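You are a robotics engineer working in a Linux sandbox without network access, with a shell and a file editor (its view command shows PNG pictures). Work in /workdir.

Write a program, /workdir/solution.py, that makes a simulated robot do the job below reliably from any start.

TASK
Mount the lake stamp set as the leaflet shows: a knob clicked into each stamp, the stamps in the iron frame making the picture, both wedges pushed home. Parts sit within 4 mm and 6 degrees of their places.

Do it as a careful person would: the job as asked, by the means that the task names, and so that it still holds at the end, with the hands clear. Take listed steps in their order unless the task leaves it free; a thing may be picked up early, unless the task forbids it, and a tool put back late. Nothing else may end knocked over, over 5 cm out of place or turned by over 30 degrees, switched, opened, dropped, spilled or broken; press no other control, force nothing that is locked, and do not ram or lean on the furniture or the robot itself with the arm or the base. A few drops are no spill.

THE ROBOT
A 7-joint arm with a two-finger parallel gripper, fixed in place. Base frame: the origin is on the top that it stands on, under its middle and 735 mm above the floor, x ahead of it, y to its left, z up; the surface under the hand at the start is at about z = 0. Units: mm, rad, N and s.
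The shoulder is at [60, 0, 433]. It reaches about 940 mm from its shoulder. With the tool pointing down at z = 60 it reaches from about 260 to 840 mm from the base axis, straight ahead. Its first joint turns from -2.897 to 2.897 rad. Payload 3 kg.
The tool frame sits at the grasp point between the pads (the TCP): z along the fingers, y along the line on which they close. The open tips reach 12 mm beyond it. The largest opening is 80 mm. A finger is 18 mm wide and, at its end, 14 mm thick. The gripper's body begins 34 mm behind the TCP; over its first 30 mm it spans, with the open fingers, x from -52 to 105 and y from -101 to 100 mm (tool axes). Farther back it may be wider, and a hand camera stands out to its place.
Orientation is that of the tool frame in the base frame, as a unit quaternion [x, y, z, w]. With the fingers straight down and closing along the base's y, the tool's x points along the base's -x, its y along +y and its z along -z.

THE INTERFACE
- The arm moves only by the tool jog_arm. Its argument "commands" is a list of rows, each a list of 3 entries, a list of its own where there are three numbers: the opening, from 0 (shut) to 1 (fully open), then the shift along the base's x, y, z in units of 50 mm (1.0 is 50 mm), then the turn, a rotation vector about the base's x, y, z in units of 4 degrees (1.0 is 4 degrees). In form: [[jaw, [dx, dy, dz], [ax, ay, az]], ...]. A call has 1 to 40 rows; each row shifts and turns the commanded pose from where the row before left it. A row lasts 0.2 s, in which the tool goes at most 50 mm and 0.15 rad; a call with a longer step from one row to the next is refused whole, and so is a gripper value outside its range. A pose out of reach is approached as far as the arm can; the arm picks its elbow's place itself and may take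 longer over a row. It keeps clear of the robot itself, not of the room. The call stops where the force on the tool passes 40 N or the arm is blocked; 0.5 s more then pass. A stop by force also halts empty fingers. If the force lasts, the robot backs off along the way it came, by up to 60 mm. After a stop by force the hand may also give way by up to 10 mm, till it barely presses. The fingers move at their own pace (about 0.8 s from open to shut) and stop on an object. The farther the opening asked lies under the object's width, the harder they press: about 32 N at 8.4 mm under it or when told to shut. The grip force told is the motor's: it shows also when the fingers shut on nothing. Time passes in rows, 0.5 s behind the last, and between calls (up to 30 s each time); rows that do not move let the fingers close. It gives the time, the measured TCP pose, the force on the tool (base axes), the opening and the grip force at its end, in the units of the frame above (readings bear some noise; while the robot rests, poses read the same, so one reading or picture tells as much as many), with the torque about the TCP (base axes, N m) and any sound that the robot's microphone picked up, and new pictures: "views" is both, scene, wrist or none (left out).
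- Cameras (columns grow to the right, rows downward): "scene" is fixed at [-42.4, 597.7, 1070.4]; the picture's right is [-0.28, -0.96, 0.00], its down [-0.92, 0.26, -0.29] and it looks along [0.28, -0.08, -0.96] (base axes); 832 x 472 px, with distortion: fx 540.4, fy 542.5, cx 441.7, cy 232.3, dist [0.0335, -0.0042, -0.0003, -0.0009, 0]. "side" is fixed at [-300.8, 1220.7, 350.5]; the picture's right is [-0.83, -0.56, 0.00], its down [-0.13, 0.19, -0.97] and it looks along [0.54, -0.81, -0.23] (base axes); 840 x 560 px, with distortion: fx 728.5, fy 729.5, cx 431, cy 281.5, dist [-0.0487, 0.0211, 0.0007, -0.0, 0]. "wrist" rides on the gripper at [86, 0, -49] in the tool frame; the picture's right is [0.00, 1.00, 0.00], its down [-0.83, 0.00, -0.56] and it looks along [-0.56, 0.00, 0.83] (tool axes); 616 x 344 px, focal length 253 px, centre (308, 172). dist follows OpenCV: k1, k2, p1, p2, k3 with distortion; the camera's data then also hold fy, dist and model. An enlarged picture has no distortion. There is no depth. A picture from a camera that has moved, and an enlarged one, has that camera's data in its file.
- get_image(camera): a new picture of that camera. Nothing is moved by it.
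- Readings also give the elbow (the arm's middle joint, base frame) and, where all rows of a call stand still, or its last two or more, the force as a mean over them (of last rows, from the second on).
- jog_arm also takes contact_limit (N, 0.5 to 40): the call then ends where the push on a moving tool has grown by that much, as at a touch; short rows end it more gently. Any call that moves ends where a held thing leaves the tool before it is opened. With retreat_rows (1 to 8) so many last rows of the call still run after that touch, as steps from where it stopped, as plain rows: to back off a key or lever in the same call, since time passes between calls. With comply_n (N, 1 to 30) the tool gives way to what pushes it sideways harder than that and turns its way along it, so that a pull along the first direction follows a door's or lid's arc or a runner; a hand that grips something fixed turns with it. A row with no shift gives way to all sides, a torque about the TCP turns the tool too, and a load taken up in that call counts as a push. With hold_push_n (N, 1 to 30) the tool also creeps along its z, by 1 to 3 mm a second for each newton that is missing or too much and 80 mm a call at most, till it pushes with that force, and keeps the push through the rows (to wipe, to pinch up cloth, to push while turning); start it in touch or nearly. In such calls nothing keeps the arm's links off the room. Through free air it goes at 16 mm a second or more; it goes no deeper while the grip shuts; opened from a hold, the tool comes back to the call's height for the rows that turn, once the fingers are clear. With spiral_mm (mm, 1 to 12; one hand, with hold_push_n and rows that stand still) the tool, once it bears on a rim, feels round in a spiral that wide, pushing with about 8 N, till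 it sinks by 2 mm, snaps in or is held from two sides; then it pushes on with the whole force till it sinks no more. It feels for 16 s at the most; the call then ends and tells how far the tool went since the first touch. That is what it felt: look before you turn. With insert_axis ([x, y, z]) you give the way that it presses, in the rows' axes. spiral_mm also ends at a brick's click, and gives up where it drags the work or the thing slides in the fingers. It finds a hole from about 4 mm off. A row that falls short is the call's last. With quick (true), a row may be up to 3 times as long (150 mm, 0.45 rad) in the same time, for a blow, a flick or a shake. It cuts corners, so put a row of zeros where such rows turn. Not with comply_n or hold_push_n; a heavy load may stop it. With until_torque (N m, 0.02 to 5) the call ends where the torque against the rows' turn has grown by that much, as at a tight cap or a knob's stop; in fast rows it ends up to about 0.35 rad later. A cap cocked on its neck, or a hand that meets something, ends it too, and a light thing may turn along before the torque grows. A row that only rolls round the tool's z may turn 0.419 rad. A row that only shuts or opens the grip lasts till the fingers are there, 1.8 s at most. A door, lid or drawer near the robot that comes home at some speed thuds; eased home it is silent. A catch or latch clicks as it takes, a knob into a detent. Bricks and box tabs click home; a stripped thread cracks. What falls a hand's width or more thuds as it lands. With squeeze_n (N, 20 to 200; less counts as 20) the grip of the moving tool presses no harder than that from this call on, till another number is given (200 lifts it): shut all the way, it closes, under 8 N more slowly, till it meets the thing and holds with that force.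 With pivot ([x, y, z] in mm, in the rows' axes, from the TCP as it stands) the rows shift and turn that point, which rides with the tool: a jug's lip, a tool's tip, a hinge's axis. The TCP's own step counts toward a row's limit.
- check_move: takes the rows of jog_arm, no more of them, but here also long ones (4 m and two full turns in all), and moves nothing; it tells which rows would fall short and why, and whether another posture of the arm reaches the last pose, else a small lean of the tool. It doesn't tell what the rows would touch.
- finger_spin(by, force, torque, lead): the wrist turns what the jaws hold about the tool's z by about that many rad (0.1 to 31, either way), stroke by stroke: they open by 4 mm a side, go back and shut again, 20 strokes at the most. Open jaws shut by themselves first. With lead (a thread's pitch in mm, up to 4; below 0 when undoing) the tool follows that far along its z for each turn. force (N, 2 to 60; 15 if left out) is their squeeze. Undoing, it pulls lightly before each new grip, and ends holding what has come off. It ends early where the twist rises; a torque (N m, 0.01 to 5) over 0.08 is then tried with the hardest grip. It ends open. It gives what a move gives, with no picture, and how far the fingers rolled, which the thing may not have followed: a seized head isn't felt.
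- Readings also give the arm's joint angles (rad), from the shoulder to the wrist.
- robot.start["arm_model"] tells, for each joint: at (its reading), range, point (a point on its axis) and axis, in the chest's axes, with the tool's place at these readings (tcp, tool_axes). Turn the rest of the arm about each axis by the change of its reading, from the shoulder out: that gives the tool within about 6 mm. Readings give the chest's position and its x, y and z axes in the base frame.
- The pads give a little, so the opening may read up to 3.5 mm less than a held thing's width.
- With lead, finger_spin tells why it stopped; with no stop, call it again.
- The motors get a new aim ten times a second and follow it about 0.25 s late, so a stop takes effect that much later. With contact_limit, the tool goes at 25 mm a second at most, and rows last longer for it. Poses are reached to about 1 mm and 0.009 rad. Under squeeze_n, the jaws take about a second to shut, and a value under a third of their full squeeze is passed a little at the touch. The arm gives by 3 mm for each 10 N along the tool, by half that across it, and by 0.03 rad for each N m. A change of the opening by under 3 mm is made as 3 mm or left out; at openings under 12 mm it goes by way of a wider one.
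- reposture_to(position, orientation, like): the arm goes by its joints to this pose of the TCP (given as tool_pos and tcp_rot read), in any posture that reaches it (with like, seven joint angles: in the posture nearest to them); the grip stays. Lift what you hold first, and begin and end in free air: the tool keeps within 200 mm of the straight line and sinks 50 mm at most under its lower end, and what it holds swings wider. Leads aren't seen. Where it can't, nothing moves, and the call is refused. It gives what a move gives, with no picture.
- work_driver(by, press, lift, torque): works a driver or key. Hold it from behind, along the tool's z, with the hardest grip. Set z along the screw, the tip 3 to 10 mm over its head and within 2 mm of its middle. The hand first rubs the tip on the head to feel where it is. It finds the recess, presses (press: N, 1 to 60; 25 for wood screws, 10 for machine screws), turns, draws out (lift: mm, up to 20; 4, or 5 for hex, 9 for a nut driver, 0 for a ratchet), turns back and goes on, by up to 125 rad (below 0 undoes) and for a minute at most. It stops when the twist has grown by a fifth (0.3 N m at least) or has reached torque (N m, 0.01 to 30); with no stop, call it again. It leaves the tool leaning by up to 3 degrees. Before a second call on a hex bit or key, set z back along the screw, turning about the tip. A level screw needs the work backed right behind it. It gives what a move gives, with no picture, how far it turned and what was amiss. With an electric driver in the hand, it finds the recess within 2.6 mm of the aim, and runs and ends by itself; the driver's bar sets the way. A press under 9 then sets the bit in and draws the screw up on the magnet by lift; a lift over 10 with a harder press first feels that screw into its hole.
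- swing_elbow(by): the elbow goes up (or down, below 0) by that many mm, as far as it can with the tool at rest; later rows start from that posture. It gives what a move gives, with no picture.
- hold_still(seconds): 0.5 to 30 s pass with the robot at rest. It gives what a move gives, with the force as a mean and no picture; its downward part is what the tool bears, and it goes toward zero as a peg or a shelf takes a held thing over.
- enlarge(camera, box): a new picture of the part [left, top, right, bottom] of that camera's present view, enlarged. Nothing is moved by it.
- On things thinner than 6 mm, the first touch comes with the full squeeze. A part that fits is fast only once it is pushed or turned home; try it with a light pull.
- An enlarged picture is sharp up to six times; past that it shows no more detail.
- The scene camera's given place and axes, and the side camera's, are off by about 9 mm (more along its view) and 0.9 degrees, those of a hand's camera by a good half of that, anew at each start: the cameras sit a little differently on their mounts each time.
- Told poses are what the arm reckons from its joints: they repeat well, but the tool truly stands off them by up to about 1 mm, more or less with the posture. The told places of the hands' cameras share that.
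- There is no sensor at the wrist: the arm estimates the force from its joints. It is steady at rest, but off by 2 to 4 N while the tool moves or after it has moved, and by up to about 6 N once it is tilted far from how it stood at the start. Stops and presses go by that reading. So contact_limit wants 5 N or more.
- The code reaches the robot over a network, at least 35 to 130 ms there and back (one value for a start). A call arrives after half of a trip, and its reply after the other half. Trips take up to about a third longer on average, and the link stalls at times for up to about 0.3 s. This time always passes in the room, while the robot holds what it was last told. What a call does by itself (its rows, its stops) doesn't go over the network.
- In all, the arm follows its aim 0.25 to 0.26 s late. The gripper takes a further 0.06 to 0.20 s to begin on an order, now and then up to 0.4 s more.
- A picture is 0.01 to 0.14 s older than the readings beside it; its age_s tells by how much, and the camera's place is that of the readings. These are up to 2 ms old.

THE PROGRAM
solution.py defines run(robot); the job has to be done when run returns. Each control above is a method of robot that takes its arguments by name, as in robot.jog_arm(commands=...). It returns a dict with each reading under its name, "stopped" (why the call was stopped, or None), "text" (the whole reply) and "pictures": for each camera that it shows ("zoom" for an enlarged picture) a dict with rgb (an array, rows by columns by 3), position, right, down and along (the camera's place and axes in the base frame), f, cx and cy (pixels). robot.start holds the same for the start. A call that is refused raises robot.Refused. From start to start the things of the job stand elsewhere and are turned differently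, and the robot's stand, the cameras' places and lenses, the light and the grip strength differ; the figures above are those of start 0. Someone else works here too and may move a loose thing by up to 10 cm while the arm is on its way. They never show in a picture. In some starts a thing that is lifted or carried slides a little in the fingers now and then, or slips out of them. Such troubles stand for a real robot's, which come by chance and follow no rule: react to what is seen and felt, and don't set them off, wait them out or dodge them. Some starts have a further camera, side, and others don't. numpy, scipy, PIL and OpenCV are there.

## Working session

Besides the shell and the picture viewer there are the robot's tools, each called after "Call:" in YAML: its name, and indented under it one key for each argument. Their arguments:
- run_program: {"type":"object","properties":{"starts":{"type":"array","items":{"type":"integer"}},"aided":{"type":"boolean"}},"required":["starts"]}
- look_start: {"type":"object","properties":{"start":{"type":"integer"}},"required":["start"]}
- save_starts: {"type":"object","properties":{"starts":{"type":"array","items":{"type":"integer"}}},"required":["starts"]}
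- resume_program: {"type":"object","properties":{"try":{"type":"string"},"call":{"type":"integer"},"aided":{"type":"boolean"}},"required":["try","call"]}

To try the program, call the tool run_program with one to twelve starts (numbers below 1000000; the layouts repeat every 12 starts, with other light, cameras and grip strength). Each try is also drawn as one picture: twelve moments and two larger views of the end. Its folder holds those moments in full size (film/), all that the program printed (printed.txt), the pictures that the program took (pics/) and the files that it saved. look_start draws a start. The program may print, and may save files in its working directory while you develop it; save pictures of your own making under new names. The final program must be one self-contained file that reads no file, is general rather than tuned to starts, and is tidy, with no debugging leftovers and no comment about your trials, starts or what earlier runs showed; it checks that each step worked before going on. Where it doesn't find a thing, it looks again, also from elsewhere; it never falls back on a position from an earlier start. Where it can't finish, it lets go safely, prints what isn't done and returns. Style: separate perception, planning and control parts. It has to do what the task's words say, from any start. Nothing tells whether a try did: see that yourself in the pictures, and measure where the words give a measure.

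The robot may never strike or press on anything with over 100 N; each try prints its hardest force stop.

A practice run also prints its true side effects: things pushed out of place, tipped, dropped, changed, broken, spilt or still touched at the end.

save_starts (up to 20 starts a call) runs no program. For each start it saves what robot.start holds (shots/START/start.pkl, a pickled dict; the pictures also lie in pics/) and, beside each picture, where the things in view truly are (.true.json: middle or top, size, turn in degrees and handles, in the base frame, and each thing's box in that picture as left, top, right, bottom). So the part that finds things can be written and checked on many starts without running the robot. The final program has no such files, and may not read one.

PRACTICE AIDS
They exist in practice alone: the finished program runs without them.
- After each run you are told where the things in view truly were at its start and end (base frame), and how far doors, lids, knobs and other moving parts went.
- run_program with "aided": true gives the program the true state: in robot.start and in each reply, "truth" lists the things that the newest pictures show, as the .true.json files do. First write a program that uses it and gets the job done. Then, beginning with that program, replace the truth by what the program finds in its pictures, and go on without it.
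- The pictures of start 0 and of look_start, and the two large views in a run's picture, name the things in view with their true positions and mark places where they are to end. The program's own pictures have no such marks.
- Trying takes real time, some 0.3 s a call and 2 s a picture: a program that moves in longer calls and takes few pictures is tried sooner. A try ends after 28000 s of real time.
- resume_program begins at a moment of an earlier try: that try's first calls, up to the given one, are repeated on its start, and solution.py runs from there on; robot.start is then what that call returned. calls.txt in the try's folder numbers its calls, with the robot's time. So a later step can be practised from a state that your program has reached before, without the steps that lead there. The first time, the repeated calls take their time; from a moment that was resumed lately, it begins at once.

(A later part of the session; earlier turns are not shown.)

```bash
cd /workdir; cat src/20_view.py src/21_frame.py src/22_stamps.py
```

```text
# ======================================================================================
# Perception: pictures
# ======================================================================================

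class View:
    """A picture with its camera's pose (x right, y down, z along), as told unless one is given.

    Its screens are boxes round the things that may hide what lies behind them.
    """

    def __init__(self, picture, pose=None, screens=NO_BOXES):
        self.rgb, self.screens = np.asarray(picture["rgb"], np.float32), screens
        if pose is None:
            axes = np.column_stack([picture[name] for name in ("right", "down", "along")])
            pose = shift(*picture["position"])
            pose[:3, :3] = Rotation.from_matrix(axes).as_matrix()
        self.pose = pose
        self.focus = np.array([picture["f"], picture.get("fy", picture["f"])])
        self.centre = np.array([picture["cx"], picture["cy"]]) - 0.5
        self.radial = picture.get("dist", (0, 0))[:2]
        self.size = np.array(self.rgb.shape[1::-1])

    def project(self, points, pose=None):
        pose = self.pose if pose is None else pose
        local = (points - origin(pose)) @ pose[:3, :3]
        flat = local[..., :2] / np.maximum(local[..., 2:], 1.0)
        if any(self.radial):
            square = np.minimum((flat ** 2).sum(-1, keepdims=True), 2.0)
            flat = flat * (1 + square * (self.radial[0] + square * self.radial[1]))
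        return self.centre + self.focus * flat

    def scale(self, points):
        """Pixels to the mm at these points."""
        return self.focus[0] / np.maximum((points - origin(self.pose)) @ self.pose[:3, 2], 1.0)

    def shows(self, pixels, border=1):
        return ((pixels >= border) & (pixels <= self.size - 1 - border)).all(-1)

    def sees(self, points, screens=NO_BOXES):
        """Which points are in the picture, with no screen before them."""
        screens = np.concatenate([self.screens, screens])
        return self.shows(self.project(points)) & ~hidden(origin(self.pose), points, screens)

    def facing(self, pose):
        """The cosine of the angle between a pose's z axis and its way to the camera."""
        return unit(origin(self.pose) - origin(pose)) @ pose[:3, 2]

    def rays(self, pixels):
        return ((pixels - self.centre) / self.focus) @ self.pose[:3, :2].T + self.pose[:3, 2]

    def on_plane(self, pixels, point, normal=(0, 0, 1)):
        """Where the rays of these pixels meet a plane."""
        rays = self.rays(pixels)
        reach = (point - origin(self.pose)) @ normal / (rays @ normal + 1e-9)
        return origin(self.pose) + rays * np.clip(reach, 0, 3000)[..., None]

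    def plan(self, middle, half, step):
        """The picture as from straight above, round a point and at its height.

        Gives the colours, which of them the picture holds, and the points that they belong to.
        """
        ticks = np.arange(-half, half + step / 2, step)
        points = middle + np.stack([*np.meshgrid(ticks, ticks), np.zeros((len(ticks),) * 2)], -1)
        pixels = self.project(points)
        sharp = blurred(self.rgb, 0.4 * step * min(self.scale(middle), self.focus[0] / 150))
        return sample(sharp, pixels), self.sees(points), points


def hidden(eye, points, screens):
    """Which points have one of these boxes between them and the eye."""
    covered = np.zeros(points.shape[:-1], bool)
    for into in inverse(screens):
        start = place(into, eye)
        rays = place(into, points) - start + 1e-9
        first, second = (-1 - start) / rays, (1 - start) / rays
        enter, leave = np.minimum(first, second).max(-1), np.maximum(first, second).min(-1)
        covered |= (enter < leave) & (enter < 1) & (leave > 0)
    return covered


def blurred(image, sigma):
    return cv2.GaussianBlur(image, (0, 0), sigma) if sigma > 0.3 else image


def sample(image, pixels):
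    """The image's values at a grid of pixel positions."""
    return cv2.remap(image, pixels.astype(np.float32), None, cv2.INTER_LINEAR,
                     borderMode=cv2.BORDER_REPLICATE)


def tones(rgb):
    """Log brightness, log red to green and log green to blue; light shifts the first alone."""
    red, green, blue = np.moveaxis(np.log(rgb + 6), -1, 0)
    return np.stack([np.log(rgb.mean(-1) + 6), red - green, green - blue], -1)


def ramp(values, low, high):
    return np.clip((values - low) / (high - low), 0, 1).astype(np.float32)


def redness(rgb):
    tone = tones(rgb)
    return ramp(tone[..., 1] - 0.5 * np.abs(tone[..., 2]), 0.08, 0.24)


def yellowness(rgb):
    tone = tones(rgb)
    return ramp(tone[..., 2] - 1.3 * np.abs(tone[..., 1] - 0.1), 0.35, 0.75)


def greyness(rgb):
    tone = tones(rgb)
    return ramp(tone[..., 1] + tone[..., 2], 0.3, 0.12) * ramp(rgb.mean(-1), 190, 140)


def peaks(image, apart, count):
    """Rows and columns of the highest local maxima above zero."""
    rows, columns = np.nonzero((image >= cv2.dilate(image, np.ones((apart, apart)))) & (image > 0))
    best = np.argsort(-image[rows, columns])[:count]
    return rows[best], columns[best]


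def best_step(misses, spread, start=np.zeros(6), loss="linear"):
    """The six numbers of a small move that makes the misses least; spread is its likely size."""
    def residuals(step):
        return np.concatenate([misses(step), step / spread])

    def slopes(step):
        here = residuals(step)
        return np.column_stack([(residuals(step + 0.1 * axis) - here) / 0.1 for axis in np.eye(6)])

    return least_squares(residuals, start, slopes, loss=loss, max_nfev=10, xtol=1e-3).x


def nudged(pose, axes, step):
    """The pose after a small move that is given in these axes."""
    return axes @ nudge(step) @ inverse(axes) @ pose

# ======================================================================================
# Perception: the iron frame, the leaflet and the hand camera's mount
# ======================================================================================

PAD_TIP, PAD_SEAM = 9.3, 49.3


def spot_kit(view, middle=(300, 200), half=800, step=4.0):
    """The kit's rough pose, from the grey frame between the yellow wedges, and a score for it."""
    rgb, seen, points = view.plan(np.array([*middle, FRAME_TOP]), half, step)
    grey, yellow = greyness(rgb) * seen, yellowness(rgb) * seen
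    ticks = np.arange(-320, 321, step)
    grid = np.stack(np.meshgrid(ticks, ticks), -1)

    def patch(local, x, y, width, depth):
        inside = (np.abs(local - (x, y)) <= (width / 2, depth / 2)).all(-1)
        return inside.astype(np.float32)

    def contrast(local, x, y, width, depth, rim):
        core = patch(local, x, y, width, depth)
        ring = patch(local, x, y, width + 2 * rim, depth + 2 * rim) - core
        return core / core.sum() - ring / ring.sum()

    best = (-1.0, None)
    for angle in range(0, 360, 3):
        local = grid @ turn(z=angle)[:2, :2]
        wedges = sum(contrast(local, *origin(WEDGE_RESTS[name])[:2], design.size[0], 30, 25)
                     for name, design in WEDGES.items())
        score = cv2.filter2D(grey, -1, contrast(local, 0, 0, *FRAME_OUTER, 20), borderType=0)
        score += 0.7 * cv2.filter2D(yellow, -1, wedges, borderType=0)
        peak = np.unravel_index(score.argmax(), score.shape)
        if score[peak] > best[0]:
            best = (float(score[peak]), shift(*points[peak][:2]) @ turn(z=angle))
    return best[1], best[0]


def rim_points(width, depth, y=0.0, spacing=9.0):
    """Points along a rectangle on the frame's top, and their outward normals."""
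    points, normals = [], []
    for normal in ((1, 0, 0), (-1, 0, 0), (0, 1, 0), (0, -1, 0)):
        normal = np.array(normal, float)
        along = np.cross((0, 0, 1), normal)
        out, half = np.abs([normal, along]) @ (width / 2, depth / 2, 0)
        for offset in np.linspace(2.5 - half, half - 2.5, max(3, int(2 * half / spacing))):
            points.append(normal * out + along * offset + (0, y, FRAME_TOP))
            normals.append(normal)
    return np.array(points), np.array(normals)


def frame_edges(view, kit):
    """Points on the frame's edges that stand out in this view, and the way to their warm side."""
    outer, outward = rim_points(*FRAME_OUTER)
    camera = place(inverse(kit), origin(view.pose))
    wall = (FRAME_OUTER[1] - FRAME_MOUTH[1]) / 2
    brass, off_brass = rim_points(BRASS_WIDTH, wall, (wall - FRAME_OUTER[1]) / 2, 5.0)
    away = ((camera - outer) * outward).sum(1) < 0
    points, normals = np.vstack([outer[away], brass]), np.vstack([outward[away], -off_brass])
    keep = (points[:, 1] > -71) | (np.abs(points[:, 0]) > 34)
    return points[keep], normals[keep]


def pad_edges():
    """Points on the edges of the open fingers' dark pads, and the way to their light side."""
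    tip = [((9, y, PAD_TIP), (0, 0, 1)) for y in np.linspace(43, 47, 6)]
    seam = [((9, PAD_SEAM, z), (0, 1, 0)) for z in np.linspace(-3, 7, 6)]
    edges = np.array(tip + seam, float)
    return np.swapaxes(np.concatenate([edges, edges * (1, -1, 1)]), 0, 1)


def edge_offsets(image, pixels, normals, reach):
    """How far along each normal the image rises fastest, and how fast."""
    steps = np.arange(-reach, reach + 0.1, 0.125)
    along = np.column_stack([-normals[:, 1], normals[:, 0]])
    line = pixels[:, None] + steps[:, None] * normals[:, None]
    profile = np.mean([sample(image, line + k * along[:, None]) for k in range(-3, 4)], axis=0)
    slope = cv2.GaussianBlur(np.gradient(profile, axis=1), (21, 1), 4.0) * 8
    peak = slope.argmax(1)
    inside = (peak > 0) & (peak < len(steps) - 1)
    return steps[peak], slope.max(1) * inside


def best_slide(image, pixels, normals, reach):
    """The shift in the picture that lays these edge points best on rising edges."""
    rise_y, rise_x = np.gradient(blurred(image, 2.0))
    ticks = np.arange(-reach, reach + 1, 1.5)
    slides = np.stack(np.meshgrid(ticks, ticks), -1).reshape(-1, 2)
    spots = pixels + slides[:, None]
    rise = sample(rise_x, spots) * normals[:, 0] + sample(rise_y, spots) * normals[:, 1]
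    return slides[np.clip(rise, -4, 4).sum(1).argmax()]


class Edges:
    """Where a view shows the edges through some points; these lie in the plane with axis facing."""

    def __init__(self, view, image, pose, points, normals, facing, reach, slide=0.0):
        spots, pixels = place(pose, points), view.project(place(pose, points))
        along = unit(view.project(place(pose, points + np.cross(facing, normals))) - pixels)
        across = np.column_stack([-along[:, 1], along[:, 0]])
        across *= np.sign(((view.project(place(pose, points + normals)) - pixels) * across).sum(1))[:, None]
        scale = view.scale(spots)
        if slide:
            pixels = pixels + best_slide(image, pixels, across, slide * scale.mean())
        offsets, rise = edge_offsets(image, pixels, across, max(2.0, reach * scale.mean()))
        shown = view.shows(pixels, 6)
        keep = shown & (rise > 1.0)
        self.view, self.points, self.sought = view, points[keep], shown.sum()
        self.pixels = (pixels + offsets[:, None] * across)[keep]
        self.across = (across / scale[:, None])[keep]

    def misses(self, pose, camera=None):
        """How far, in mm, the points lie off their edges with the body in this pose."""
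        pixels = self.view.project(place(pose, self.points), camera)
        return ((pixels - self.pixels) * self.across).sum(1)


def fit_frame(shots, steady, kit, depth):
    """The kit's pose and the camera's pose on the tool, from pictures of the frame and the pads.

    The shots are pairs of a picture and the tool's pose; steady shows the open fingers. Depth is
    a first guess at how far the camera is off along its view. Also gives the share of edge points
    that were found in their place.
    """
    def unpack(x):
        return kit @ shift(*x[:3]) @ turn(z=x[3]), CAMERA @ nudge(x[4:])

    def misses(x):
        now_kit, camera = unpack(x)
        return np.concatenate([0.3 * x / spread] + [3 * edges.misses(np.eye(4), camera) for edges in pads]
                              + [edges.misses(now_kit, tool @ camera) for edges, tool in rims])

    x, spread = np.eye(10)[6] * depth, np.array([30, 30, 0.5, 10, 3, 3, 8, 0.4, 0.4, 0.4])
    for stage, reach in enumerate((5.0, 4.0, 2.5, 2.5, 1.5, 1.0, 1.0)):
        slide = (45, 16, 0)[min(stage, 2)]
        now_kit, camera = unpack(x)
        rims, pads = [], []
        for picture, tool in shots:
            view = View(picture, tool @ camera)
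            image = view.rgb[..., 0] - view.rgb[..., 2] * (stage < 4)
            edges = Edges(view, image, now_kit, *frame_edges(view, now_kit), (0, 0, 1), reach, slide)
            rims.append((edges, tool))
        if stage >= 3:
            view = View(steady, camera)
            pads.append(Edges(view, view.rgb.mean(-1), np.eye(4), *pad_edges(), (1, 0, 0), reach))
        fit = least_squares(misses, x, loss="soft_l1" if stage < 5 else "cauchy", f_scale=reach / 2)
        x = fit.x
    found = (np.abs(fit.fun[len(x):]) < 0.8).sum()
    return *unpack(x), found / max(40, sum(edges.sought for edges in [*pads, *dict(rims)]))


def follow_frame(views, frame):
    """The frame's pose, should it have slid a little; None if its edges are unclear."""
    step = np.zeros(6)
    for reach, slide in ((3.0, 12), (2.0, 0), (1.0, 0)):
        now = frame @ nudge(step)
        rims = [Edges(view, view.rgb[..., 0] - view.rgb[..., 2] * (reach > 1), now, *frame_edges(view, now),
                      (0, 0, 1), reach, slide) for view in views]

        def misses(x):
            return 2 * np.concatenate([edges.misses(frame @ nudge(x)) for edges in rims])

        step = best_step(misses, (10, 10, 0.01, 0.01, 0.01, 3), step, "cauchy")
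    clear = (np.abs(misses(step)) < 1.4).sum() > 0.45 * sum(edges.sought for edges in rims)
    return frame @ shift(*step[:2]) @ turn(z=step[5]) if clear else None


def fit_leaflet(views, kit):
    """The leaflet's pose, from its white border against the table and its own shaded sides."""
    half, along = LEAFLET_WIDTH / 2, np.linspace(0, 1, 20)[:, None]
    rim = np.vstack([(-half + 8, 0, 0) + along * (2 * half - 16, 0, 0)] +
                    [(side * half, 0, 8) + along * (0, 0, 120) for side in (-1, 1)])
    inward = np.repeat([(0, 0, 3), (3, 0, 0), (-3, 0, 0)], len(along), axis=0)

    def contrasts(poses, view):
        tone = tones(view.rgb) * np.float32([1, 2, 2])
        spots = [view.project(place(poses, rim + k * inward)) for k in (1.6, 0.8, -0.8, -3)]
        deep, inner, outer, beyond = (sample(tone, pixels) for pixels in spots)
        step = np.minimum(length(inner - outer), length(inner - beyond)) - length(inner - deep)
        paper = ramp(inner[..., 1:].sum(-1), 0.7, 0.45) * ramp(inner[..., 0], 4.0, 4.4)
        return (np.clip(step, 0, 0.4) * paper * view.shows(spots[2])).sum(1)

    pose = kit @ shift(*origin(LEAFLET_REST))
    ahead = [shift(y=y) @ turn(z=yaw) for y in range(-12, 61, 2) for yaw in np.arange(-4, 4.1, 0.5)]
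    aside = [shift(x) for x in range(-150, 151, 2)]
    for moves in (ahead, aside, ahead):
        poses = pose @ np.array(moves)
        pose = poses[sum(contrasts(poses @ LEAFLET_LEAN, view) for view in views).argmax()]
    return pose @ LEAFLET_LEAN


# ======================================================================================
# Perception: stamps
# ======================================================================================

PLAN_STEP = 2.0  # mm to the pixel
FACE_YAWS = range(0, 360, 5)
TONE_WEIGHTS = np.array([1.0, 2.0, 1.5], np.float32)
LEANS = [turn(z=yaw) @ turn(y=tilt) for tilt, step in ((0, 360), (28, 60), (58, 36), (88, 30))
         for yaw in range(0, 360, step)]


def plan_grid(reach):
    """Points round the origin, so many pixels of a plan to each side."""
    ticks = np.arange(-reach, reach + 1) * PLAN_STEP
    return np.array([(x, y, 0) for y in ticks for x in ticks])


PATCH = plan_grid(21)


@functools.cache
def face(design):
    """A stamp's part of the picture, less its rim, and the points on the stamp that it covers."""
    picture = cv2.imdecode(np.frombuffer(base64.b64decode(PICTURE), np.uint8), cv2.IMREAD_COLOR)
    top = 0
    for depth, row in STAMP_ROWS:
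        if design.name in row:
            width = row[design.name]
            left = sum(list(row.values())[:list(row).index(design.name)])
            x, y = np.meshgrid(np.arange(width) - (width - 1) / 2, (depth - 1) / 2 - np.arange(depth))
            rgb = picture[top:top + depth, left:left + width, ::-1].astype(np.float32)
            return rgb[1:-1, 1:-1], np.stack([x, y, 0 * x], -1)[1:-1, 1:-1]
        top += depth


@functools.cache
def turned_faces(design):
    """A face as a patch at each yaw: the masks, the mean tones, and the tones less these."""
    rgb, points = face(design)
    local = np.array([PATCH[:, :2] @ turn(z=yaw)[:2, :2] for yaw in FACE_YAWS])
    masks = (np.abs(local) <= points[0, -1, :2] - 0.5).all(-1).astype(np.float32)
    masks /= masks.sum(1, keepdims=True)
    patches = tones(sample(blurred(rgb, 1.4), (local - points[0, 0, :2]) * (1, -1))) * TONE_WEIGHTS
    means = np.einsum("fp,fpc->fc", masks, patches)
    return masks, means, patches - means[:, None]


def face_scores(patches, design):
    """How much each patch of tones looks like a stamp's face at each yaw."""
    masks, face_means, faces = turned_faces(design)
    means = np.einsum("fp,npc->nfc", masks, patches, optimize=True)
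    spreads = (patches ** 2).sum(-1) @ masks.T - (means ** 2).sum(-1)
    overlap = patches.reshape(len(patches), -1) @ (masks[..., None] * faces).reshape(len(faces), -1).T
    likeness = overlap / np.sqrt((spreads + 0.003) * np.einsum("fp,fpc->f", masks, faces ** 2))
    return likeness - 0.4 * length((means - face_means)[..., 1:])


def dark_spots(view, middle, half):
    """What may be the holes of stamps, round a point at their height."""
    rgb, seen, points = view.plan(middle, half, PLAN_STEP)
    light = tones(blurred(rgb, 0.5))[..., 0]
    return points[peaks((blurred(light, 3.0) - blurred(light, 1.2) - 0.02) * seen, 7, int(8 + half / 7))]


def guess_stamps(view, holes, designs, leans):
    """Likely stamps with their holes near these points, the best first."""
    if not len(holes):
        return []
    tone = tones(blurred(view.rgb, 1.3 * view.scale(holes.mean(0)))) * TONE_WEIGHTS
    guesses = []
    for lean in leans:
        spots = (holes[:, None] + place(lean, plan_grid(1))).reshape(-1, 3)
        spots = spots[unit(origin(view.pose) - spots) @ lean[:3, 2] > 0.35]
        if len(spots):
            patches = sample(tone, view.project(spots[:, None] + place(lean, PATCH)))
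            for design in designs:
                scores = face_scores(patches, design)
                spot, yaw = np.unravel_index(scores.argmax(), scores.shape)
                guesses.append(Thing(design, shift(*spots[spot]) @ lean @ turn(z=FACE_YAWS[yaw]), scores.max()))
    return sorted([guess for guess in guesses if guess.match > 0.3], key=lambda guess: -guess.match)


def line_art(rgb, weight, blur):
    """The drawing on a face, with shade and glare taken out."""
    def mean(values, sigma):
        return blurred(values * weight, sigma) / (blurred(weight, sigma) + 1e-6)

    light = np.log(rgb.mean(-1) + 6)
    disc = cv2.getStructuringElement(cv2.MORPH_ELLIPSE, (13, 13))
    ink = cv2.morphologyEx(light, cv2.MORPH_BLACKHAT, disc, borderType=cv2.BORDER_REPLICATE)
    detail = mean(ink, blur) - mean(ink, 2 + 2 * blur)
    return weight * detail / np.sqrt(mean(detail ** 2, 6) + 0.002)


def fit_stamp(views, guess, spread, axes=None, others=(), slack=0):
    """The stamp laid on its picture in these views; the spread counts in the axes given. Stripes
    match at many places, so a poor fit starts anew from the best shift within the slack."""
    rgb, points = face(guess.design)
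    axes = guess.pose if axes is None else axes
    screens = np.concatenate([guess.boxes[1:]] + [other.boxes for other in others if other.design.kind != "stamp"])
    sharp = [blurred(view.rgb, 0.35 * view.scale(origin(guess.pose))) for view in views]
    masks = [view.sees(place(guess.pose, points), screens).astype(np.float32) for view in views]
    solid = [mask * (length(points) > 5.5) for mask in masks]
    drawing = np.ravel([line_art(rgb, mask, 0.9) for mask in solid])

    def arts(step, masks, blur):
        spots = place(nudged(guess.pose, axes, step), points)
        return np.ravel([line_art(sample(image, view.project(spots)), mask, blur)
                         for view, image, mask in zip(views, sharp, masks)])

    def match(step):
        return float(unit(arts(step, solid, 0.9)) @ unit(drawing) * min(1, 2 * np.mean(solid)))

    def refined(step, blurs):
        for blur in blurs:
            wanted = np.ravel([line_art(rgb, mask, blur) for mask in masks])
            step = best_step(lambda x: 0.15 * (arts(x, masks, blur) - wanted), spread, step)
        return step

    step = refined(np.zeros(6), (3.0, 1.5, 0.7))
    if slack and match(step) < 0.88:
        ticks = np.arange(-slack, slack + 1, 1.5)
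        start = max((np.array([x, y, 0, 0, 0, 0]) for x in ticks for y in ticks), key=match)
        step = max(step, refined(start, (1.0, 0.7)), key=match)
    return replace(guess, pose=nudged(guess.pose, axes, step), match=match(step))


def find_stamps(view, middle, half, designs, toppled=False):
    """Those of these stamps whose faces a view shows round a point at their usual height. Toppled
    ones may lean any way, or lie on something."""
    guesses = guess_stamps(view, dark_spots(view, middle, half), designs, LEANS if toppled else LEANS[:1])
    if toppled:
        higher = view.on_plane(view.project(middle), middle + (0, 0, 24))
        guesses = guesses[:3] + guess_stamps(view, dark_spots(view, higher, half), designs, LEANS)[:3]
    spread = (10, 10, 15, 20, 20, 15) if toppled else (10, 10, 3, 8, 8, 15)
    found = [fit_stamp([view], guess, spread) for guess in guesses]
    return sorted([stamp for stamp in found if stamp.match > 0.58], key=lambda stamp: -stamp.match)
```

Call:
run_program:
  starts: [95,96,97,98,99,100,101,102,103,104,105,106]
  aided: false

```text
start 95: the program ran to its end; ended at 1742 s after 933 calls; force stops 0; side effects: none; picture: runs/039_start95/film.png
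truly, at the start (base frame, mm): treetop stamp middle [702.0, 327.0, 16.0], turned -156.0 degrees; cloud stamp middle [602.0, 413.0, 15.0], turned 131.0 degrees; bird stamp middle [237.0, -25.0, 16.0], turned 135.0 degrees; trunk stamp middle [378.0, -33.0, 16.0], turned -179.0 degrees; hillside stamp middle [346.0, 186.0, 13.0], turned 60.0 degrees; peak stamp middle [743.0, 221.0, 16.0], turned -25.0 degrees; ripple stamp middle [304.0, -78.0, 16.0], turned 135.0 degrees; shore stamp middle [276.0, 73.0, 16.0], turned 49.0 degrees; bay stamp middle [615.0, 11.0, 16.0], turned 81.0 degrees; short wedge middle [458.0, -154.0, 39.0], turned -135.0 degrees; long wedge middle [433.0, 175.0, 39.0], turned -135.0 degrees; stamp knob middle [636.0, 200.0, 13.0], turned -48.0 degrees; stamp knob middle [719.0, 272.0, 13.0], turned -151.0 degrees; stamp knob middle [761.0, 304.0, 13.0], turned 134.0 degrees; stamp knob middle [687.0, 163.0, 13.0], turned -56.0 degrees; stamp knob middle [543.0, -28.0, 13.0], turned -153.0 degrees
truly, at the end (base frame, mm): treetop stamp middle [588.0, 96.0, 21.0], turned -135.0 degrees; cloud stamp middle [551.0, 59.0, 21.0], turned -135.0 degrees; bird stamp middle [517.0, 23.0, 21.0], turned -135.0 degrees; trunk stamp middle [563.0, 130.0, 21.0], turned -135.0 degrees; hillside stamp middle [521.0, 87.0, 21.0], turned -135.0 degrees; peak stamp middle [482.0, 46.0, 21.0], turned -135.0 degrees; ripple stamp middle [538.0, 159.0, 21.0], turned -135.0 degrees; shore stamp middle [499.0, 119.0, 21.0], turned -135.0 degrees; bay stamp middle [457.0, 77.0, 21.0], turned -135.0 degrees; short wedge middle [466.0, 29.0, 44.0], turned -45.0 degrees; long wedge middle [480.0, 129.0, 44.0], turned -135.0 degrees; stamp knob middle [551.0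, 59.0, 42.0], turned 105.0 degrees; stamp knob middle [521.0, 87.0, 42.0], turned -45.0 degrees; stamp knob middle [563.0, 130.0, 42.0], turned 179.0 degrees; stamp knob middle [517.0, 23.0, 42.0], turned 104.0 degrees; stamp knob middle [482.0, 46.0, 42.0], turned 148.0 degrees
The stamp set is mounted.

start 96: the program ran to its end; ended at 2102 s after 1170 calls; force stops 0; side effects: none; picture: runs/039_start96/film.png
truly, at the start (base frame, mm): treetop stamp middle [364.0, 776.0, 15.0], turned 49.0 degrees; cloud stamp middle [166.0, 756.0, 16.0], turned -41.0 degrees; bird stamp middle [185.0, 150.0, 16.0], turned -180.0 degrees; trunk stamp middle [312.0, 258.0, 16.0], turned -32.0 degrees; hillside stamp middle [112.0, 424.0, 13.0], turned -103.0 degrees; peak stamp middle [264.0, 780.0, 14.0], turned -95.0 degrees; ripple stamp middle [270.0, 160.0, 16.0], turned -180.0 degrees; shore stamp middle [80.0, 325.0, 10.0], turned -97.0 degrees; bay stamp middle [274.0, 712.0, 16.0], turned -104.0 degrees; short wedge middle [433.0, 215.0, 39.0], turned -90.0 degrees; long wedge middle [183.0, 430.0, 39.0], turned -90.0 degrees; stamp knob middle [343.0, 606.0, 13.0], turned -81.0 degrees; stamp knob middle [411.0, 492.0, 13.0], turned 18.0 degrees; stamp knob middle [405.0, 645.0, 13.0], turned -1.0 degrees; stamp knob middle [446.0, 434.0, 13.0], turned -146.0 degrees; stamp knob middle [261.0, 646.0, 13.0], turned -157.0 degrees
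truly, at the end (base frame, mm): treetop stamp middle [349.0, 484.0, 21.0], turned -90.0 degrees; cloud stamp middle [349.0, 430.0, 21.0], turned -90.0 degrees; bird stamp middle [349.0, 382.0, 21.0], turned -90.0 degrees; trunk stamp middle [307.0, 489.0, 21.0], turned -90.0 degrees; hillside stamp middle [309.0, 429.0, 21.0], turned -90.0 degrees; peak stamp middle [308.0, 373.0, 21.0], turned -89.0 degrees; ripple stamp middle [268.0, 493.0, 21.0], turned -90.0 degrees; shore stamp middle [268.0, 436.0, 21.0], turned -90.0 degrees; bay stamp middle [268.0, 379.0, 21.0], turned -90.0 degrees; short wedge middle [310.0, 350.0, 44.0], turned 1.0 degrees; long wedge middle [247.0, 431.0, 44.0], turned -90.0 degrees; stamp knob middle [349.0, 382.0, 42.0], turned 89.0 degrees; stamp knob middle [268.0, 493.0, 42.0], turned -120.0 degrees; stamp knob middle [268.0, 379.0, 42.0], turned -135.0 degrees; stamp knob middle [307.0, 489.0, 42.0], turned -62.0 degrees; stamp knob middle [349.0, 430.0, 42.0], turned 76.0 degrees
peak knob: the knob has missed its hole
The stamp set is mounted.

start 97: the program ran to its end; ended at 2092 s after 1133 calls; force stops 0; side effects: none; picture: runs/039_start97/film.png
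truly, at the start (base frame, mm): treetop stamp middle [430.0, 483.0, 16.0], turned 144.0 degrees; cloud stamp middle [124.0, 682.0, 13.0], turned -172.0 degrees; bird stamp middle [185.0, 150.0, 16.0], turned -180.0 degrees; trunk stamp middle [296.0, 241.0, 16.0], turned 150.0 degrees; hillside stamp middle [136.0, 590.0, 16.0], turned -101.0 degrees; peak stamp middle [325.0, 654.0, 16.0], turned 78.0 degrees; ripple stamp middle [270.0, 160.0, 16.0], turned -180.0 degrees; shore stamp middle [144.0, 272.0, 16.0], turned 93.0 degrees; bay stamp middle [348.0, 573.0, 16.0], turned 29.0 degrees; short wedge middle [433.0, 215.0, 39.0], turned -90.0 degrees; long wedge middle [183.0, 430.0, 39.0], turned -90.0 degrees; stamp knob middle [395.0, 690.0, 13.0], turned -60.0 degrees; stamp knob middle [314.0, 704.0, 13.0], turned -146.0 degrees; stamp knob middle [276.0, 569.0, 13.0], turned 18.0 degrees; stamp knob middle [353.0, 771.0, 12.0], turned 3.0 degrees; stamp knob middle [402.0, 626.0, 13.0], turned 120.0 degrees
truly, at the end (base frame, mm): treetop stamp middle [349.0, 484.0, 21.0], turned -90.0 degrees; cloud stamp middle [349.0, 430.0, 21.0], turned -90.0 degrees; bird stamp middle [348.0, 382.0, 21.0], turned -90.0 degrees; trunk stamp middle [308.0, 490.0, 21.0], turned -90.0 degrees; hillside stamp middle [307.0, 429.0, 21.0], turned -90.0 degrees; peak stamp middle [307.0, 374.0, 21.0], turned -90.0 degrees; ripple stamp middle [268.0, 494.0, 21.0], turned -90.0 degrees; shore stamp middle [268.0, 437.0, 21.0], turned -90.0 degrees; bay stamp middle [268.0, 379.0, 21.0], turned -90.0 degrees; short wedge middle [309.0, 351.0, 44.0], turned 0.0 degrees; long wedge middle [248.0, 432.0, 44.0], turned -90.0 degrees; stamp knob middle [307.0, 429.0,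 42.0], turned -175.0 degrees; stamp knob middle [308.0, 490.0, 42.0], turned 180.0 degrees; stamp knob middle [349.0, 484.0, 42.0], turned 134.0 degrees; stamp knob middle [307.0, 374.0, 42.0], turned -11.0 degrees; stamp knob middle [268.0, 494.0, 42.0], turned -15.0 degrees
cloud knob: the part has slipped out of the fingers
trunk stamp: the part has slipped out of the fingers
hillside knob: the part has slipped out of the fingers
ripple stamp: the part has slipped out of the fingers
shore stamp: the part has slipped out of the fingers
ripple knob: something lies where the knob was to go
The stamp set is mounted.

start 98: the program ran to its end; ended at 1864 s after 1007 calls; force stops 0; side effects: none; picture: runs/039_start98/film.png
truly, at the start (base frame, mm): treetop stamp middle [333.0, 681.0, 15.0], turned 132.0 degrees; cloud stamp middle [244.0, 600.0, 16.0], turned 6.0 degrees; bird stamp middle [185.0, 50.0, 16.0], turned -180.0 degrees; trunk stamp middle [268.0, 145.0, 16.0], turned -126.0 degrees; hillside stamp middle [119.0, 484.0, 14.0], turned 52.0 degrees; peak stamp middle [339.0, 537.0, 16.0], turned 119.0 degrees; ripple stamp middle [270.0, 60.0, 16.0], turned -180.0 degrees; shore stamp middle [186.0, 200.0, 16.0], turned 174.0 degrees; bay stamp middle [261.0, 529.0, 16.0], turned 15.0 degrees; short wedge middle [433.0, 115.0, 39.0], turned -90.0 degrees; long wedge middle [183.0, 330.0, 39.0], turned -90.0 degrees; stamp knob middle [312.0, 612.0, 13.0], turned 45.0 degrees; stamp knob middle [456.0, 630.0, 13.0], turned 134.0 degrees; stamp knob middle [434.0, 302.0, 13.0], turned 45.0 degrees; stamp knob middle [455.0, 521.0, 13.0], turned 141.0 degrees; stamp knob middle [365.0, 603.0, 13.0], turned 136.0 degrees
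truly, at the end (base frame, mm): treetop stamp middle [348.0, 382.0, 21.0], turned -90.0 degrees; cloud stamp middle [348.0, 330.0, 21.0], turned -90.0 degrees; bird stamp middle [347.0, 283.0, 21.0], turned -90.0 degrees; trunk stamp middle [306.0, 390.0, 21.0], turned -90.0 degrees; hillside stamp middle [306.0, 329.0, 21.0], turned -90.0 degrees; peak stamp middle [306.0, 274.0, 21.0], turned -90.0 degrees; ripple stamp middle [267.0, 393.0, 21.0], turned -90.0 degrees; shore stamp middle [267.0, 336.0, 21.0], turned -90.0 degrees; bay stamp middle [267.0, 279.0, 21.0], turned -90.0 degrees; short wedge middle [309.0, 251.0, 44.0], turned 180.0 degrees; long wedge middle [248.0, 331.0, 44.0], turned -90.0 degrees; stamp knob middle [348.0, 330.0, 42.0], turned -90.0 degrees; stamp knob middle [267.0, 336.0, 42.0], turned -131.0 degrees; stamp knob middle [306.0, 390.0, 42.0], turned -180.0 degrees; stamp knob middle [267.0, 393.0, 42.0], turned 44.0 degrees; stamp knob middle [347.0, 283.0, 42.0], turned 179.0 degrees
cloud stamp: the fingers have missed the cloud stamp
The stamp set is mounted.

start 99: the program ran to its end; ended at 1917 s after 1068 calls; force stops 0; side effects: none; picture: runs/039_start99/film.png
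truly, at the start (base frame, mm): treetop stamp middle [294.0, 716.0, 16.0], turned -8.0 degrees; cloud stamp middle [174.0, 775.0, 15.0], turned -12.0 degrees; bird stamp middle [185.0, 150.0, 16.0], turned -180.0 degrees; trunk stamp middle [270.0, 260.0, 16.0], turned -82.0 degrees; hillside stamp middle [118.0, 453.0, 13.0], turned 83.0 degrees; peak stamp middle [265.0, 615.0, 16.0], turned -176.0 degrees; ripple stamp middle [270.0, 160.0, 16.0], turned -180.0 degrees; shore stamp middle [46.0, 247.0, 10.0], turned 73.0 degrees; bay stamp middle [435.0, 481.0, 16.0], turned -103.0 degrees; short wedge middle [433.0, 215.0, 39.0], turned -90.0 degrees; long wedge middle [183.0, 430.0, 39.0], turned -90.0 degrees; stamp knob middle [456.0, 581.0, 13.0], turned -47.0 degrees; stamp knob middle [361.0, 747.0, 13.0], turned 161.0 degrees; stamp knob middle [342.0, 549.0, 13.0], turned 10.0 degrees; stamp knob middle [401.0, 640.0, 13.0], turned -62.0 degrees; stamp knob middle [342.0, 595.0, 13.0], turned -168.0 degrees
truly, at the end (base frame, mm): treetop stamp middle [349.0, 484.0, 21.0], turned -90.0 degrees; cloud stamp middle [349.0, 430.0, 21.0], turned -90.0 degrees; bird stamp middle [350.0, 382.0, 21.0], turned -90.0 degrees; trunk stamp middle [308.0, 490.0, 21.0], turned -90.0 degrees; hillside stamp middle [308.0, 429.0, 21.0], turned -90.0 degrees; peak stamp middle [309.0, 374.0, 21.0], turned -90.0 degrees; ripple stamp middle [269.0, 493.0, 21.0], turned -89.0 degrees; shore stamp middle [269.0, 438.0, 21.0], turned -89.0 degrees; bay stamp middle [269.0, 380.0, 21.0], turned -90.0 degrees; short wedge middle [310.0, 350.0, 44.0], turned -180.0 degrees; long wedge middle [248.0, 432.0, 44.0], turned -90.0 degrees; stamp knob middle [309.0, 374.0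, 42.0], turned 30.0 degrees; stamp knob middle [349.0, 484.0, 42.0], turned -60.0 degrees; stamp knob middle [308.0, 490.0, 42.0], turned -30.0 degrees; stamp knob middle [269.0, 493.0, 42.0], turned -30.0 degrees; stamp knob middle [350.0, 382.0, 42.0], turned -180.0 degrees
The stamp set is mounted.

start 100: the program ran to its end; ended at 2019 s after 1060 calls; force stops 1, the hardest at 40 N; side effects: none; picture: runs/039_start100/film.png
truly, at the start (base frame, mm): treetop stamp middle [215.0, 755.0, 16.0], turned -90.0 degrees; cloud stamp middle [69.0, 761.0, 13.0], turned 123.0 degrees; bird stamp middle [152.0, 279.0, 16.0], turned -16.0 degrees; trunk stamp middle [389.0, 147.0, 16.0], turned -103.0 degrees; hillside stamp middle [155.0, 634.0, 16.0], turned -86.0 degrees; peak stamp middle [300.0, 691.0, 16.0], turned 12.0 degrees; ripple stamp middle [220.0, 210.0, 16.0], turned -180.0 degrees; shore stamp middle [71.0, 298.0, 14.0], turned -54.0 degrees; bay stamp middle [275.0, 791.0, 16.0], turned -71.0 degrees; short wedge middle [383.0, 265.0, 39.0], turned -90.0 degrees; long wedge middle [133.0, 480.0, 39.0], turned -90.0 degrees; stamp knob middle [236.0, 692.0, 13.0], turned -100.0 degrees; stamp knob middle [261.0, 597.0, 13.0], turned 18.0 degrees; stamp knob middle [346.0, 752.0, 13.0], turned -85.0 degrees; stamp knob middle [365.0, 532.0, 13.0], turned -68.0 degrees; stamp knob middle [351.0, 708.0, 13.0], turned -49.0 degrees
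truly, at the end (base frame, mm): treetop stamp middle [299.0, 534.0, 21.0], turned -90.0 degrees; cloud stamp middle [298.0, 481.0, 21.0], turned -89.0 degrees; bird stamp middle [299.0, 432.0, 21.0], turned -90.0 degrees; trunk stamp middle [257.0, 540.0, 21.0], turned -90.0 degrees; hillside stamp middle [258.0, 479.0, 21.0], turned -90.0 degrees; peak stamp middle [258.0, 424.0, 21.0], turned -91.0 degrees; ripple stamp middle [219.0, 543.0, 21.0], turned -90.0 degrees; shore stamp middle [219.0, 487.0, 21.0], turned -90.0 degrees; bay stamp middle [219.0, 429.0, 21.0], turned -90.0 degrees; short wedge middle [260.0, 400.0, 44.0], turned 179.0 degrees; long wedge middle [198.0, 481.0, 44.0], turned -90.0 degrees; stamp knob middle [299.0, 432.0, 42.0], turned -15.0 degrees; stamp knob middle [299.0, 534.0, 42.0], turned -16.0 degrees; stamp knob middle [219.0, 429.0, 42.0], turned 75.0 degrees; stamp knob middle [257.0, 540.0, 42.0], turned 167.0 degrees; stamp knob middle [219.0, 487.0, 42.0], turned 164.0 degrees
shore stamp: the arm cannot change its posture
putting down: the arm has stopped 197 mm short
putting down: the arm has stopped 3 mm short
The stamp set is mounted.

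start 101: the program ran to its end; ended at 1962 s after 1043 calls; force stops 0; side effects: none; picture: runs/039_start101/film.png
truly, at the start (base frame, mm): treetop stamp middle [686.0, 311.0, 16.0], turned -135.0 degrees; cloud stamp middle [736.0, 486.0, 10.0], turned 138.0 degrees; bird stamp middle [345.0, -10.0, 16.0], turned -163.0 degrees; trunk stamp middle [369.0, -267.0, 13.0], turned -44.0 degrees; hillside stamp middle [574.0, 262.0, 16.0], turned -128.0 degrees; peak stamp middle [697.0, 138.0, 16.0], turned 121.0 degrees; ripple stamp middle [304.0, -78.0, 16.0], turned 135.0 degrees; shore stamp middle [291.0, 87.0, 16.0], turned -31.0 degrees; bay stamp middle [775.0, 288.0, 16.0], turned -172.0 degrees; short wedge middle [458.0, -154.0, 39.0], turned -135.0 degrees; long wedge middle [433.0, 175.0, 39.0], turned -135.0 degrees; stamp knob middle [650.0, 177.0, 13.0], turned -96.0 degrees; stamp knob middle [723.0, 76.0, 13.0], turned 90.0 degrees; stamp knob middle [614.0, 33.0, 13.0], turned -155.0 degrees; stamp knob middle [640.0, 76.0, 13.0], turned -164.0 degrees; stamp knob middle [560.0, -40.0, 13.0], turned 74.0 degrees
truly, at the end (base frame, mm): treetop stamp middle [589.0, 95.0, 21.0], turned -135.0 degrees; cloud stamp middle [552.0, 58.0, 21.0], turned -135.0 degrees; bird stamp middle [518.0, 23.0, 21.0], turned -135.0 degrees; trunk stamp middle [564.0, 129.0, 21.0], turned -135.0 degrees; hillside stamp middle [522.0, 85.0, 21.0], turned -135.0 degrees; peak stamp middle [483.0, 47.0, 21.0], turned -135.0 degrees; ripple stamp middle [539.0, 158.0, 21.0], turned -135.0 degrees; shore stamp middle [499.0, 118.0, 21.0], turned -135.0 degrees; bay stamp middle [458.0, 78.0, 21.0], turned -135.0 degrees; short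 wedge middle [468.0, 29.0, 44.0], turned 135.0 degrees; long wedge middle [481.0, 129.0, 44.0], turned -135.0 degrees; stamp knob middle [552.0, 58.0, 42.0], turned -1.0 degrees; stamp knob middle [499.0, 118.0, 42.0], turned 119.0 degrees; stamp knob middle [589.0, 95.0, 42.0], turned 135.0 degrees; stamp knob middle [564.0, 129.0, 42.0], turned -58.0 degrees; stamp knob middle [518.0, 23.0, 42.0], turned -165.0 degrees
shore stamp: the part has slipped out of the fingers
The stamp set is mounted.

start 102: the program ran to its end; ended at 1720 s after 960 calls; force stops 0; side effects: none; picture: runs/039_start102/film.png
truly, at the start (base frame, mm): treetop stamp middle [743.0, 341.0, 16.0], turned -134.0 degrees; cloud stamp middle [586.0, 356.0, 16.0], turned -64.0 degrees; bird stamp middle [237.0, -25.0, 16.0], turned 135.0 degrees; trunk stamp middle [413.0, -35.0, 16.0], turned 45.0 degrees; hillside stamp middle [349.0, 233.0, 10.0], turned -62.0 degrees; peak stamp middle [778.0, 286.0, 16.0], turned 125.0 degrees; ripple stamp middle [304.0, -78.0, 16.0], turned 135.0 degrees; shore stamp middle [296.0, 57.0, 16.0], turned 172.0 degrees; bay stamp middle [660.0, 184.0, 16.0], turned 151.0 degrees; short wedge middle [458.0, -154.0, 39.0], turned -135.0 degrees; long wedge middle [433.0, 175.0, 39.0], turned -135.0 degrees; stamp knob middle [644.0, 265.0, 13.0], turned 151.0 degrees; stamp knob middle [728.0, 232.0, 13.0], turned -141.0 degrees; stamp knob middle [628.0, 60.0, 13.0], turned 164.0 degrees; stamp knob middle [520.0, -56.0, 13.0], turned -5.0 degrees; stamp knob middle [606.0, -19.0, 13.0], turned -66.0 degrees
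truly, at the end (base frame, mm): treetop stamp middle [588.0, 94.0, 21.0], turned -135.0 degrees; cloud stamp middle [551.0, 57.0, 21.0], turned -135.0 degrees; bird stamp middle [517.0, 24.0, 21.0], turned -135.0 degrees; trunk stamp middle [565.0, 129.0, 21.0], turned -135.0 degrees; hillside stamp middle [521.0, 86.0, 21.0], turned -135.0 degrees; peak stamp middle [483.0, 47.0, 21.0], turned -135.0 degrees; ripple stamp middle [539.0, 159.0, 21.0], turned -135.0 degrees; shore stamp middle [499.0, 119.0, 21.0], turned -135.0 degrees; bay stamp middle [458.0, 78.0, 21.0], turned -135.0 degrees; short wedge middle [467.0, 29.0, 44.0], turned -45.0 degrees; long wedge middle [481.0, 129.0, 44.0], turned -135.0 degrees; stamp knob middle [517.0, 24.0, 42.0], turned -14.0 degrees; stamp knob middle [588.0, 94.0, 42.0], turned 0.0 degrees; stamp knob middle [551.0, 57.0, 42.0], turned -135.0 degrees; stamp knob middle [483.0, 47.0, 42.0], turned -60.0 degrees; stamp knob middle [458.0, 78.0, 42.0], turned 5.0 degrees
hillside stamp: the part has slipped out of the fingers
The stamp set is mounted.

start 103: the program ran to its end; ended at 1775 s after 998 calls; force stops 0; side effects: none; picture: runs/039_start103/film.png
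truly, at the start (base frame, mm): treetop stamp middle [265.0, 705.0, 16.0], turned -90.0 degrees; cloud stamp middle [24.0, 724.0, 10.0], turned -156.0 degrees; bird stamp middle [185.0, 150.0, 16.0], turned -180.0 degrees; trunk stamp middle [296.0, 290.0, 16.0], turned -170.0 degrees; hillside stamp middle [52.0, 535.0, 10.0], turned -139.0 degrees; peak stamp middle [336.0, 679.0, 16.0], turned -109.0 degrees; ripple stamp middle [270.0, 160.0, 16.0], turned -180.0 degrees; shore stamp middle [161.0, 294.0, 16.0], turned 29.0 degrees; bay stamp middle [434.0, 499.0, 16.0], turned -97.0 degrees; short wedge middle [433.0, 215.0, 39.0], turned -90.0 degrees; long wedge middle [183.0, 430.0, 39.0], turned -90.0 degrees; stamp knob middle [267.0, 596.0, 13.0], turned -83.0 degrees; stamp knob middle [400.0, 582.0, 13.0], turned -80.0 degrees; stamp knob middle [398.0, 549.0, 14.0], turned 8.0 degrees; stamp knob middle [308.0, 574.0, 13.0], turned -107.0 degrees; stamp knob middle [343.0, 777.0, 11.0], turned 128.0 degrees
truly, at the end (base frame, mm): treetop stamp middle [349.0, 483.0, 21.0], turned -90.0 degrees; cloud stamp middle [349.0, 430.0, 21.0], turned -90.0 degrees; bird stamp middle [348.0, 382.0, 21.0], turned -90.0 degrees; trunk stamp middle [308.0, 490.0, 21.0], turned -90.0 degrees; hillside stamp middle [308.0, 429.0, 21.0], turned -89.0 degrees; peak stamp middle [307.0, 375.0, 21.0], turned -90.0 degrees; ripple stamp middle [268.0, 494.0, 21.0], turned -90.0 degrees; shore stamp middle [269.0, 437.0, 21.0], turned -90.0 degrees; bay stamp middle [269.0, 378.0, 21.0], turned -90.0 degrees; short wedge middle [311.0, 350.0, 44.0], turned -180.0 degrees; long wedge middle [248.0, 431.0, 44.0], turned -90.0 degrees; stamp knob middle [349.0, 430.0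, 42.0], turned -106.0 degrees; stamp knob middle [269.0, 378.0, 42.0], turned -45.0 degrees; stamp knob middle [269.0, 437.0, 42.0], turned -76.0 degrees; stamp knob middle [349.0, 483.0, 42.0], turned 61.0 degrees; stamp knob middle [348.0, 382.0, 42.0], turned -71.0 degrees
The stamp set is mounted.

start 104: the program ran to its end; ended at 1963 s after 1028 calls; force stops 0; side effects: none; picture: runs/039_start104/film.png
truly, at the start (base frame, mm): treetop stamp middle [646.0, 253.0, 16.0], turned -18.0 degrees; cloud stamp middle [533.0, 432.0, 10.0], turned -24.0 degrees; bird stamp middle [237.0, -25.0, 16.0], turned 135.0 degrees; trunk stamp middle [375.0, -7.0, 16.0], turned -127.0 degrees; hillside stamp middle [346.0, 267.0, 10.0], turned 176.0 degrees; peak stamp middle [808.0, 275.0, 16.0], turned 38.0 degrees; ripple stamp middle [198.0, 85.0, 10.0], turned -129.0 degrees; shore stamp middle [334.0, 63.0, 16.0], turned -86.0 degrees; bay stamp middle [740.0, 259.0, 16.0], turned -124.0 degrees; short wedge middle [458.0, -154.0, 39.0], turned -135.0 degrees; long wedge middle [433.0, 175.0, 39.0], turned -135.0 degrees; stamp knob middle [705.0, 177.0, 13.0], turned 71.0 degrees; stamp knob middle [662.0, 166.0, 13.0], turned 9.0 degrees; stamp knob middle [534.0, -38.0, 13.0], turned -39.0 degrees; stamp knob middle [580.0, 203.0, 13.0], turned -56.0 degrees; stamp knob middle [850.0, 112.0, 8.0], turned 132.0 degrees
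truly, at the end (base frame, mm): treetop stamp middle [588.0, 96.0, 21.0], turned -136.0 degrees; cloud stamp middle [551.0, 58.0, 21.0], turned -135.0 degrees; bird stamp middle [517.0, 23.0, 21.0], turned -135.0 degrees; trunk stamp middle [563.0, 130.0, 21.0], turned -135.0 degrees; hillside stamp middle [519.0, 86.0, 21.0], turned -135.0 degrees; peak stamp middle [483.0, 46.0, 21.0], turned -135.0 degrees; ripple stamp middle [538.0, 159.0, 21.0], turned -135.0 degrees; shore stamp middle [498.0, 119.0, 21.0], turned -135.0 degrees; bay stamp middle [457.0, 78.0, 21.0], turned -135.0 degrees; short wedge middle [468.0, 28.0, 44.0], turned 135.0 degrees; long wedge middle [481.0, 130.0, 44.0], turned -135.0 degrees; stamp knob middle [551.0, 58.0, 42.0], turned 60.0 degrees; stamp knob middle [517.0, 23.0, 42.0], turned 0.0 degrees; stamp knob middle [498.0, 119.0, 42.0], turned 137.0 degrees; stamp knob middle [588.0, 96.0, 42.0], turned 150.0 degrees; stamp knob middle [457.0, 78.0, 42.0], turned 165.0 degrees
The stamp set is mounted.

start 105: the program ran to its end; ended at 119 s after 70 calls; force stops 0; side effects: none; picture: runs/039_start105/film.png
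truly, at the start (base frame, mm): treetop stamp middle [215.0, 705.0, 16.0], turned -90.0 degrees; cloud stamp middle [98.0, 735.0, 16.0], turned 87.0 degrees; bird stamp middle [116.0, 232.0, 16.0], turned 4.0 degrees; trunk stamp middle [220.0, 260.0, 16.0], turned -82.0 degrees; hillside stamp middle [39.0, 507.0, 10.0], turned -32.0 degrees; peak stamp middle [331.0, 702.0, 16.0], turned -175.0 degrees; ripple stamp middle [220.0, 160.0, 16.0], turned -180.0 degrees; shore stamp middle [77.0, 323.0, 14.0], turned -74.0 degrees; bay stamp middle [298.0, 611.0, 16.0], turned -38.0 degrees; short wedge middle [383.0, 215.0, 39.0], turned -90.0 degrees; long wedge middle [133.0, 430.0, 39.0], turned -90.0 degrees; stamp knob middle [218.0, 558.0, 13.0], turned -114.0 degrees; stamp knob middle [317.0, 789.0, 8.0], turned 85.0 degrees; stamp knob middle [352.0, 386.0, 13.0], turned -110.0 degrees; stamp knob middle [375.0, 504.0, 13.0], turned -5.0 degrees; stamp knob middle [423.0, 668.0, 11.0], turned -32.0 degrees
truly, at the end (base frame, mm): treetop stamp middle [215.0, 705.0, 16.0], turned -90.0 degrees; cloud stamp middle [98.0, 735.0, 16.0], turned 87.0 degrees; bird stamp middle [116.0, 232.0, 16.0], turned 4.0 degrees; trunk stamp middle [220.0, 260.0, 16.0], turned -82.0 degrees; hillside stamp middle [39.0, 507.0, 10.0], turned -32.0 degrees; peak stamp middle [331.0, 702.0, 16.0], turned -175.0 degrees; ripple stamp middle [220.0, 160.0, 16.0], turned -180.0 degrees; shore stamp middle [77.0, 323.0, 14.0], turned -74.0 degrees; bay stamp middle [298.0, 611.0, 16.0], turned -38.0 degrees; short wedge middle [383.0, 215.0, 39.0], turned -90.0 degrees; long wedge middle [133.0, 430.0, 39.0], turned -90.0 degrees; stamp knob middle [218.0, 558.0, 13.0],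 turned -114.0 degrees; stamp knob middle [317.0, 789.0, 8.0], turned 85.0 degrees; stamp knob middle [352.0, 386.0, 13.0], turned -110.0 degrees; stamp knob middle [375.0, 504.0, 13.0], turned -5.0 degrees; stamp knob middle [423.0, 668.0, 11.0], turned -32.0 degrees
treetop stamp: the iron frame's edges are not clear
treetop stamp: the camera cannot be brought there
treetop stamp: the camera cannot be brought there
treetop stamp: the camera cannot be brought there
treetop stamp: the camera cannot be brought there
treetop stamp: the camera cannot be brought there
treetop stamp: the camera cannot be brought there
treetop stamp: the camera cannot be brought there
treetop stamp: the camera cannot be brought there
treetop stamp: the camera cannot be brought there
treetop stamp: the camera cannot be brought there
treetop stamp: the camera cannot be brought there
treetop stamp: the camera cannot be brought there
treetop stamp: the camera cannot be brought there
treetop stamp: the camera cannot be brought there
treetop stamp: the camera cannot be brought there
treetop stamp: the camera cannot be brought there
treetop stamp: the camera cannot be brought there
treetop stamp: the camera cannot be brought there
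treetop stamp: the camera cannot be brought there
treetop stamp: the camera cannot be brought there
Not done: treetop stamp, cloud stamp, bird stamp, treetop knob, cloud knob, bird knob, trunk stamp, hillside stamp, peak stamp, trunk knob, hillside knob, peak knob, ripple stamp, shore stamp, bay stamp, ripple knob, shore knob, bay knob, short wedge, long wedge.

start 106: the program ran to its end; ended at 1909 s after 1061 calls; force stops 0; side effects: none; picture: runs/039_start106/film.png
truly, at the start (base frame, mm): treetop stamp middle [760.0, 300.0, 16.0], turned -62.0 degrees; cloud stamp middle [656.0, 442.0, 15.0], turned 146.0 degrees; bird stamp middle [237.0, -25.0, 16.0], turned 135.0 degrees; trunk stamp middle [373.0, -23.0, 16.0], turned 72.0 degrees; hillside stamp middle [368.0, 204.0, 14.0], turned -177.0 degrees; peak stamp middle [647.0, 33.0, 16.0], turned 48.0 degrees; ripple stamp middle [304.0, -78.0, 16.0], turned 135.0 degrees; shore stamp middle [258.0, 179.0, 10.0], turned 98.0 degrees; bay stamp middle [624.0, 197.0, 16.0], turned 102.0 degrees; short wedge middle [458.0, -154.0, 39.0], turned -135.0 degrees; long wedge middle [433.0, 175.0, 39.0], turned -135.0 degrees; stamp knob middle [615.0, -6.0, 13.0], turned -50.0 degrees; stamp knob middle [729.0, 177.0, 13.0], turned 95.0 degrees; stamp knob middle [687.0, 207.0, 13.0], turned -168.0 degrees; stamp knob middle [663.0, 130.0, 13.0], turned 41.0 degrees; stamp knob middle [670.0, 290.0, 13.0], turned 95.0 degrees
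truly, at the end (base frame, mm): treetop stamp middle [589.0, 94.0, 21.0], turned -135.0 degrees; cloud stamp middle [550.0, 57.0, 21.0], turned -134.0 degrees; bird stamp middle [517.0, 23.0, 21.0], turned -135.0 degrees; trunk stamp middle [563.0, 130.0, 21.0], turned -135.0 degrees; hillside stamp middle [521.0, 86.0, 21.0], turned -135.0 degrees; peak stamp middle [483.0, 47.0, 21.0], turned -135.0 degrees; ripple stamp middle [538.0, 159.0, 21.0], turned -135.0 degrees; shore stamp middle [498.0, 119.0, 21.0], turned -135.0 degrees; bay stamp middle [458.0, 77.0, 21.0], turned -135.0 degrees; short wedge middle [467.0, 28.0, 44.0], turned 135.0 degrees; long wedge middle [480.0, 130.0, 44.0], turned -135.0 degrees; stamp knob middle [538.0, 159.0, 42.0], turned 139.0 degrees; stamp knob middle [563.0, 130.0, 42.0], turned 136.0 degrees; stamp knob middle [589.0, 94.0, 42.0], turned 15.0 degrees; stamp knob middle [521.0, 86.0, 42.0], turned 105.0 degrees; stamp knob middle [550.0, 57.0, 42.0], turned -135.0 degrees
treetop stamp: the camera cannot be brought there
trunk stamp: the fingers have met something at the trunk stamp
The stamp set is mounted.
```

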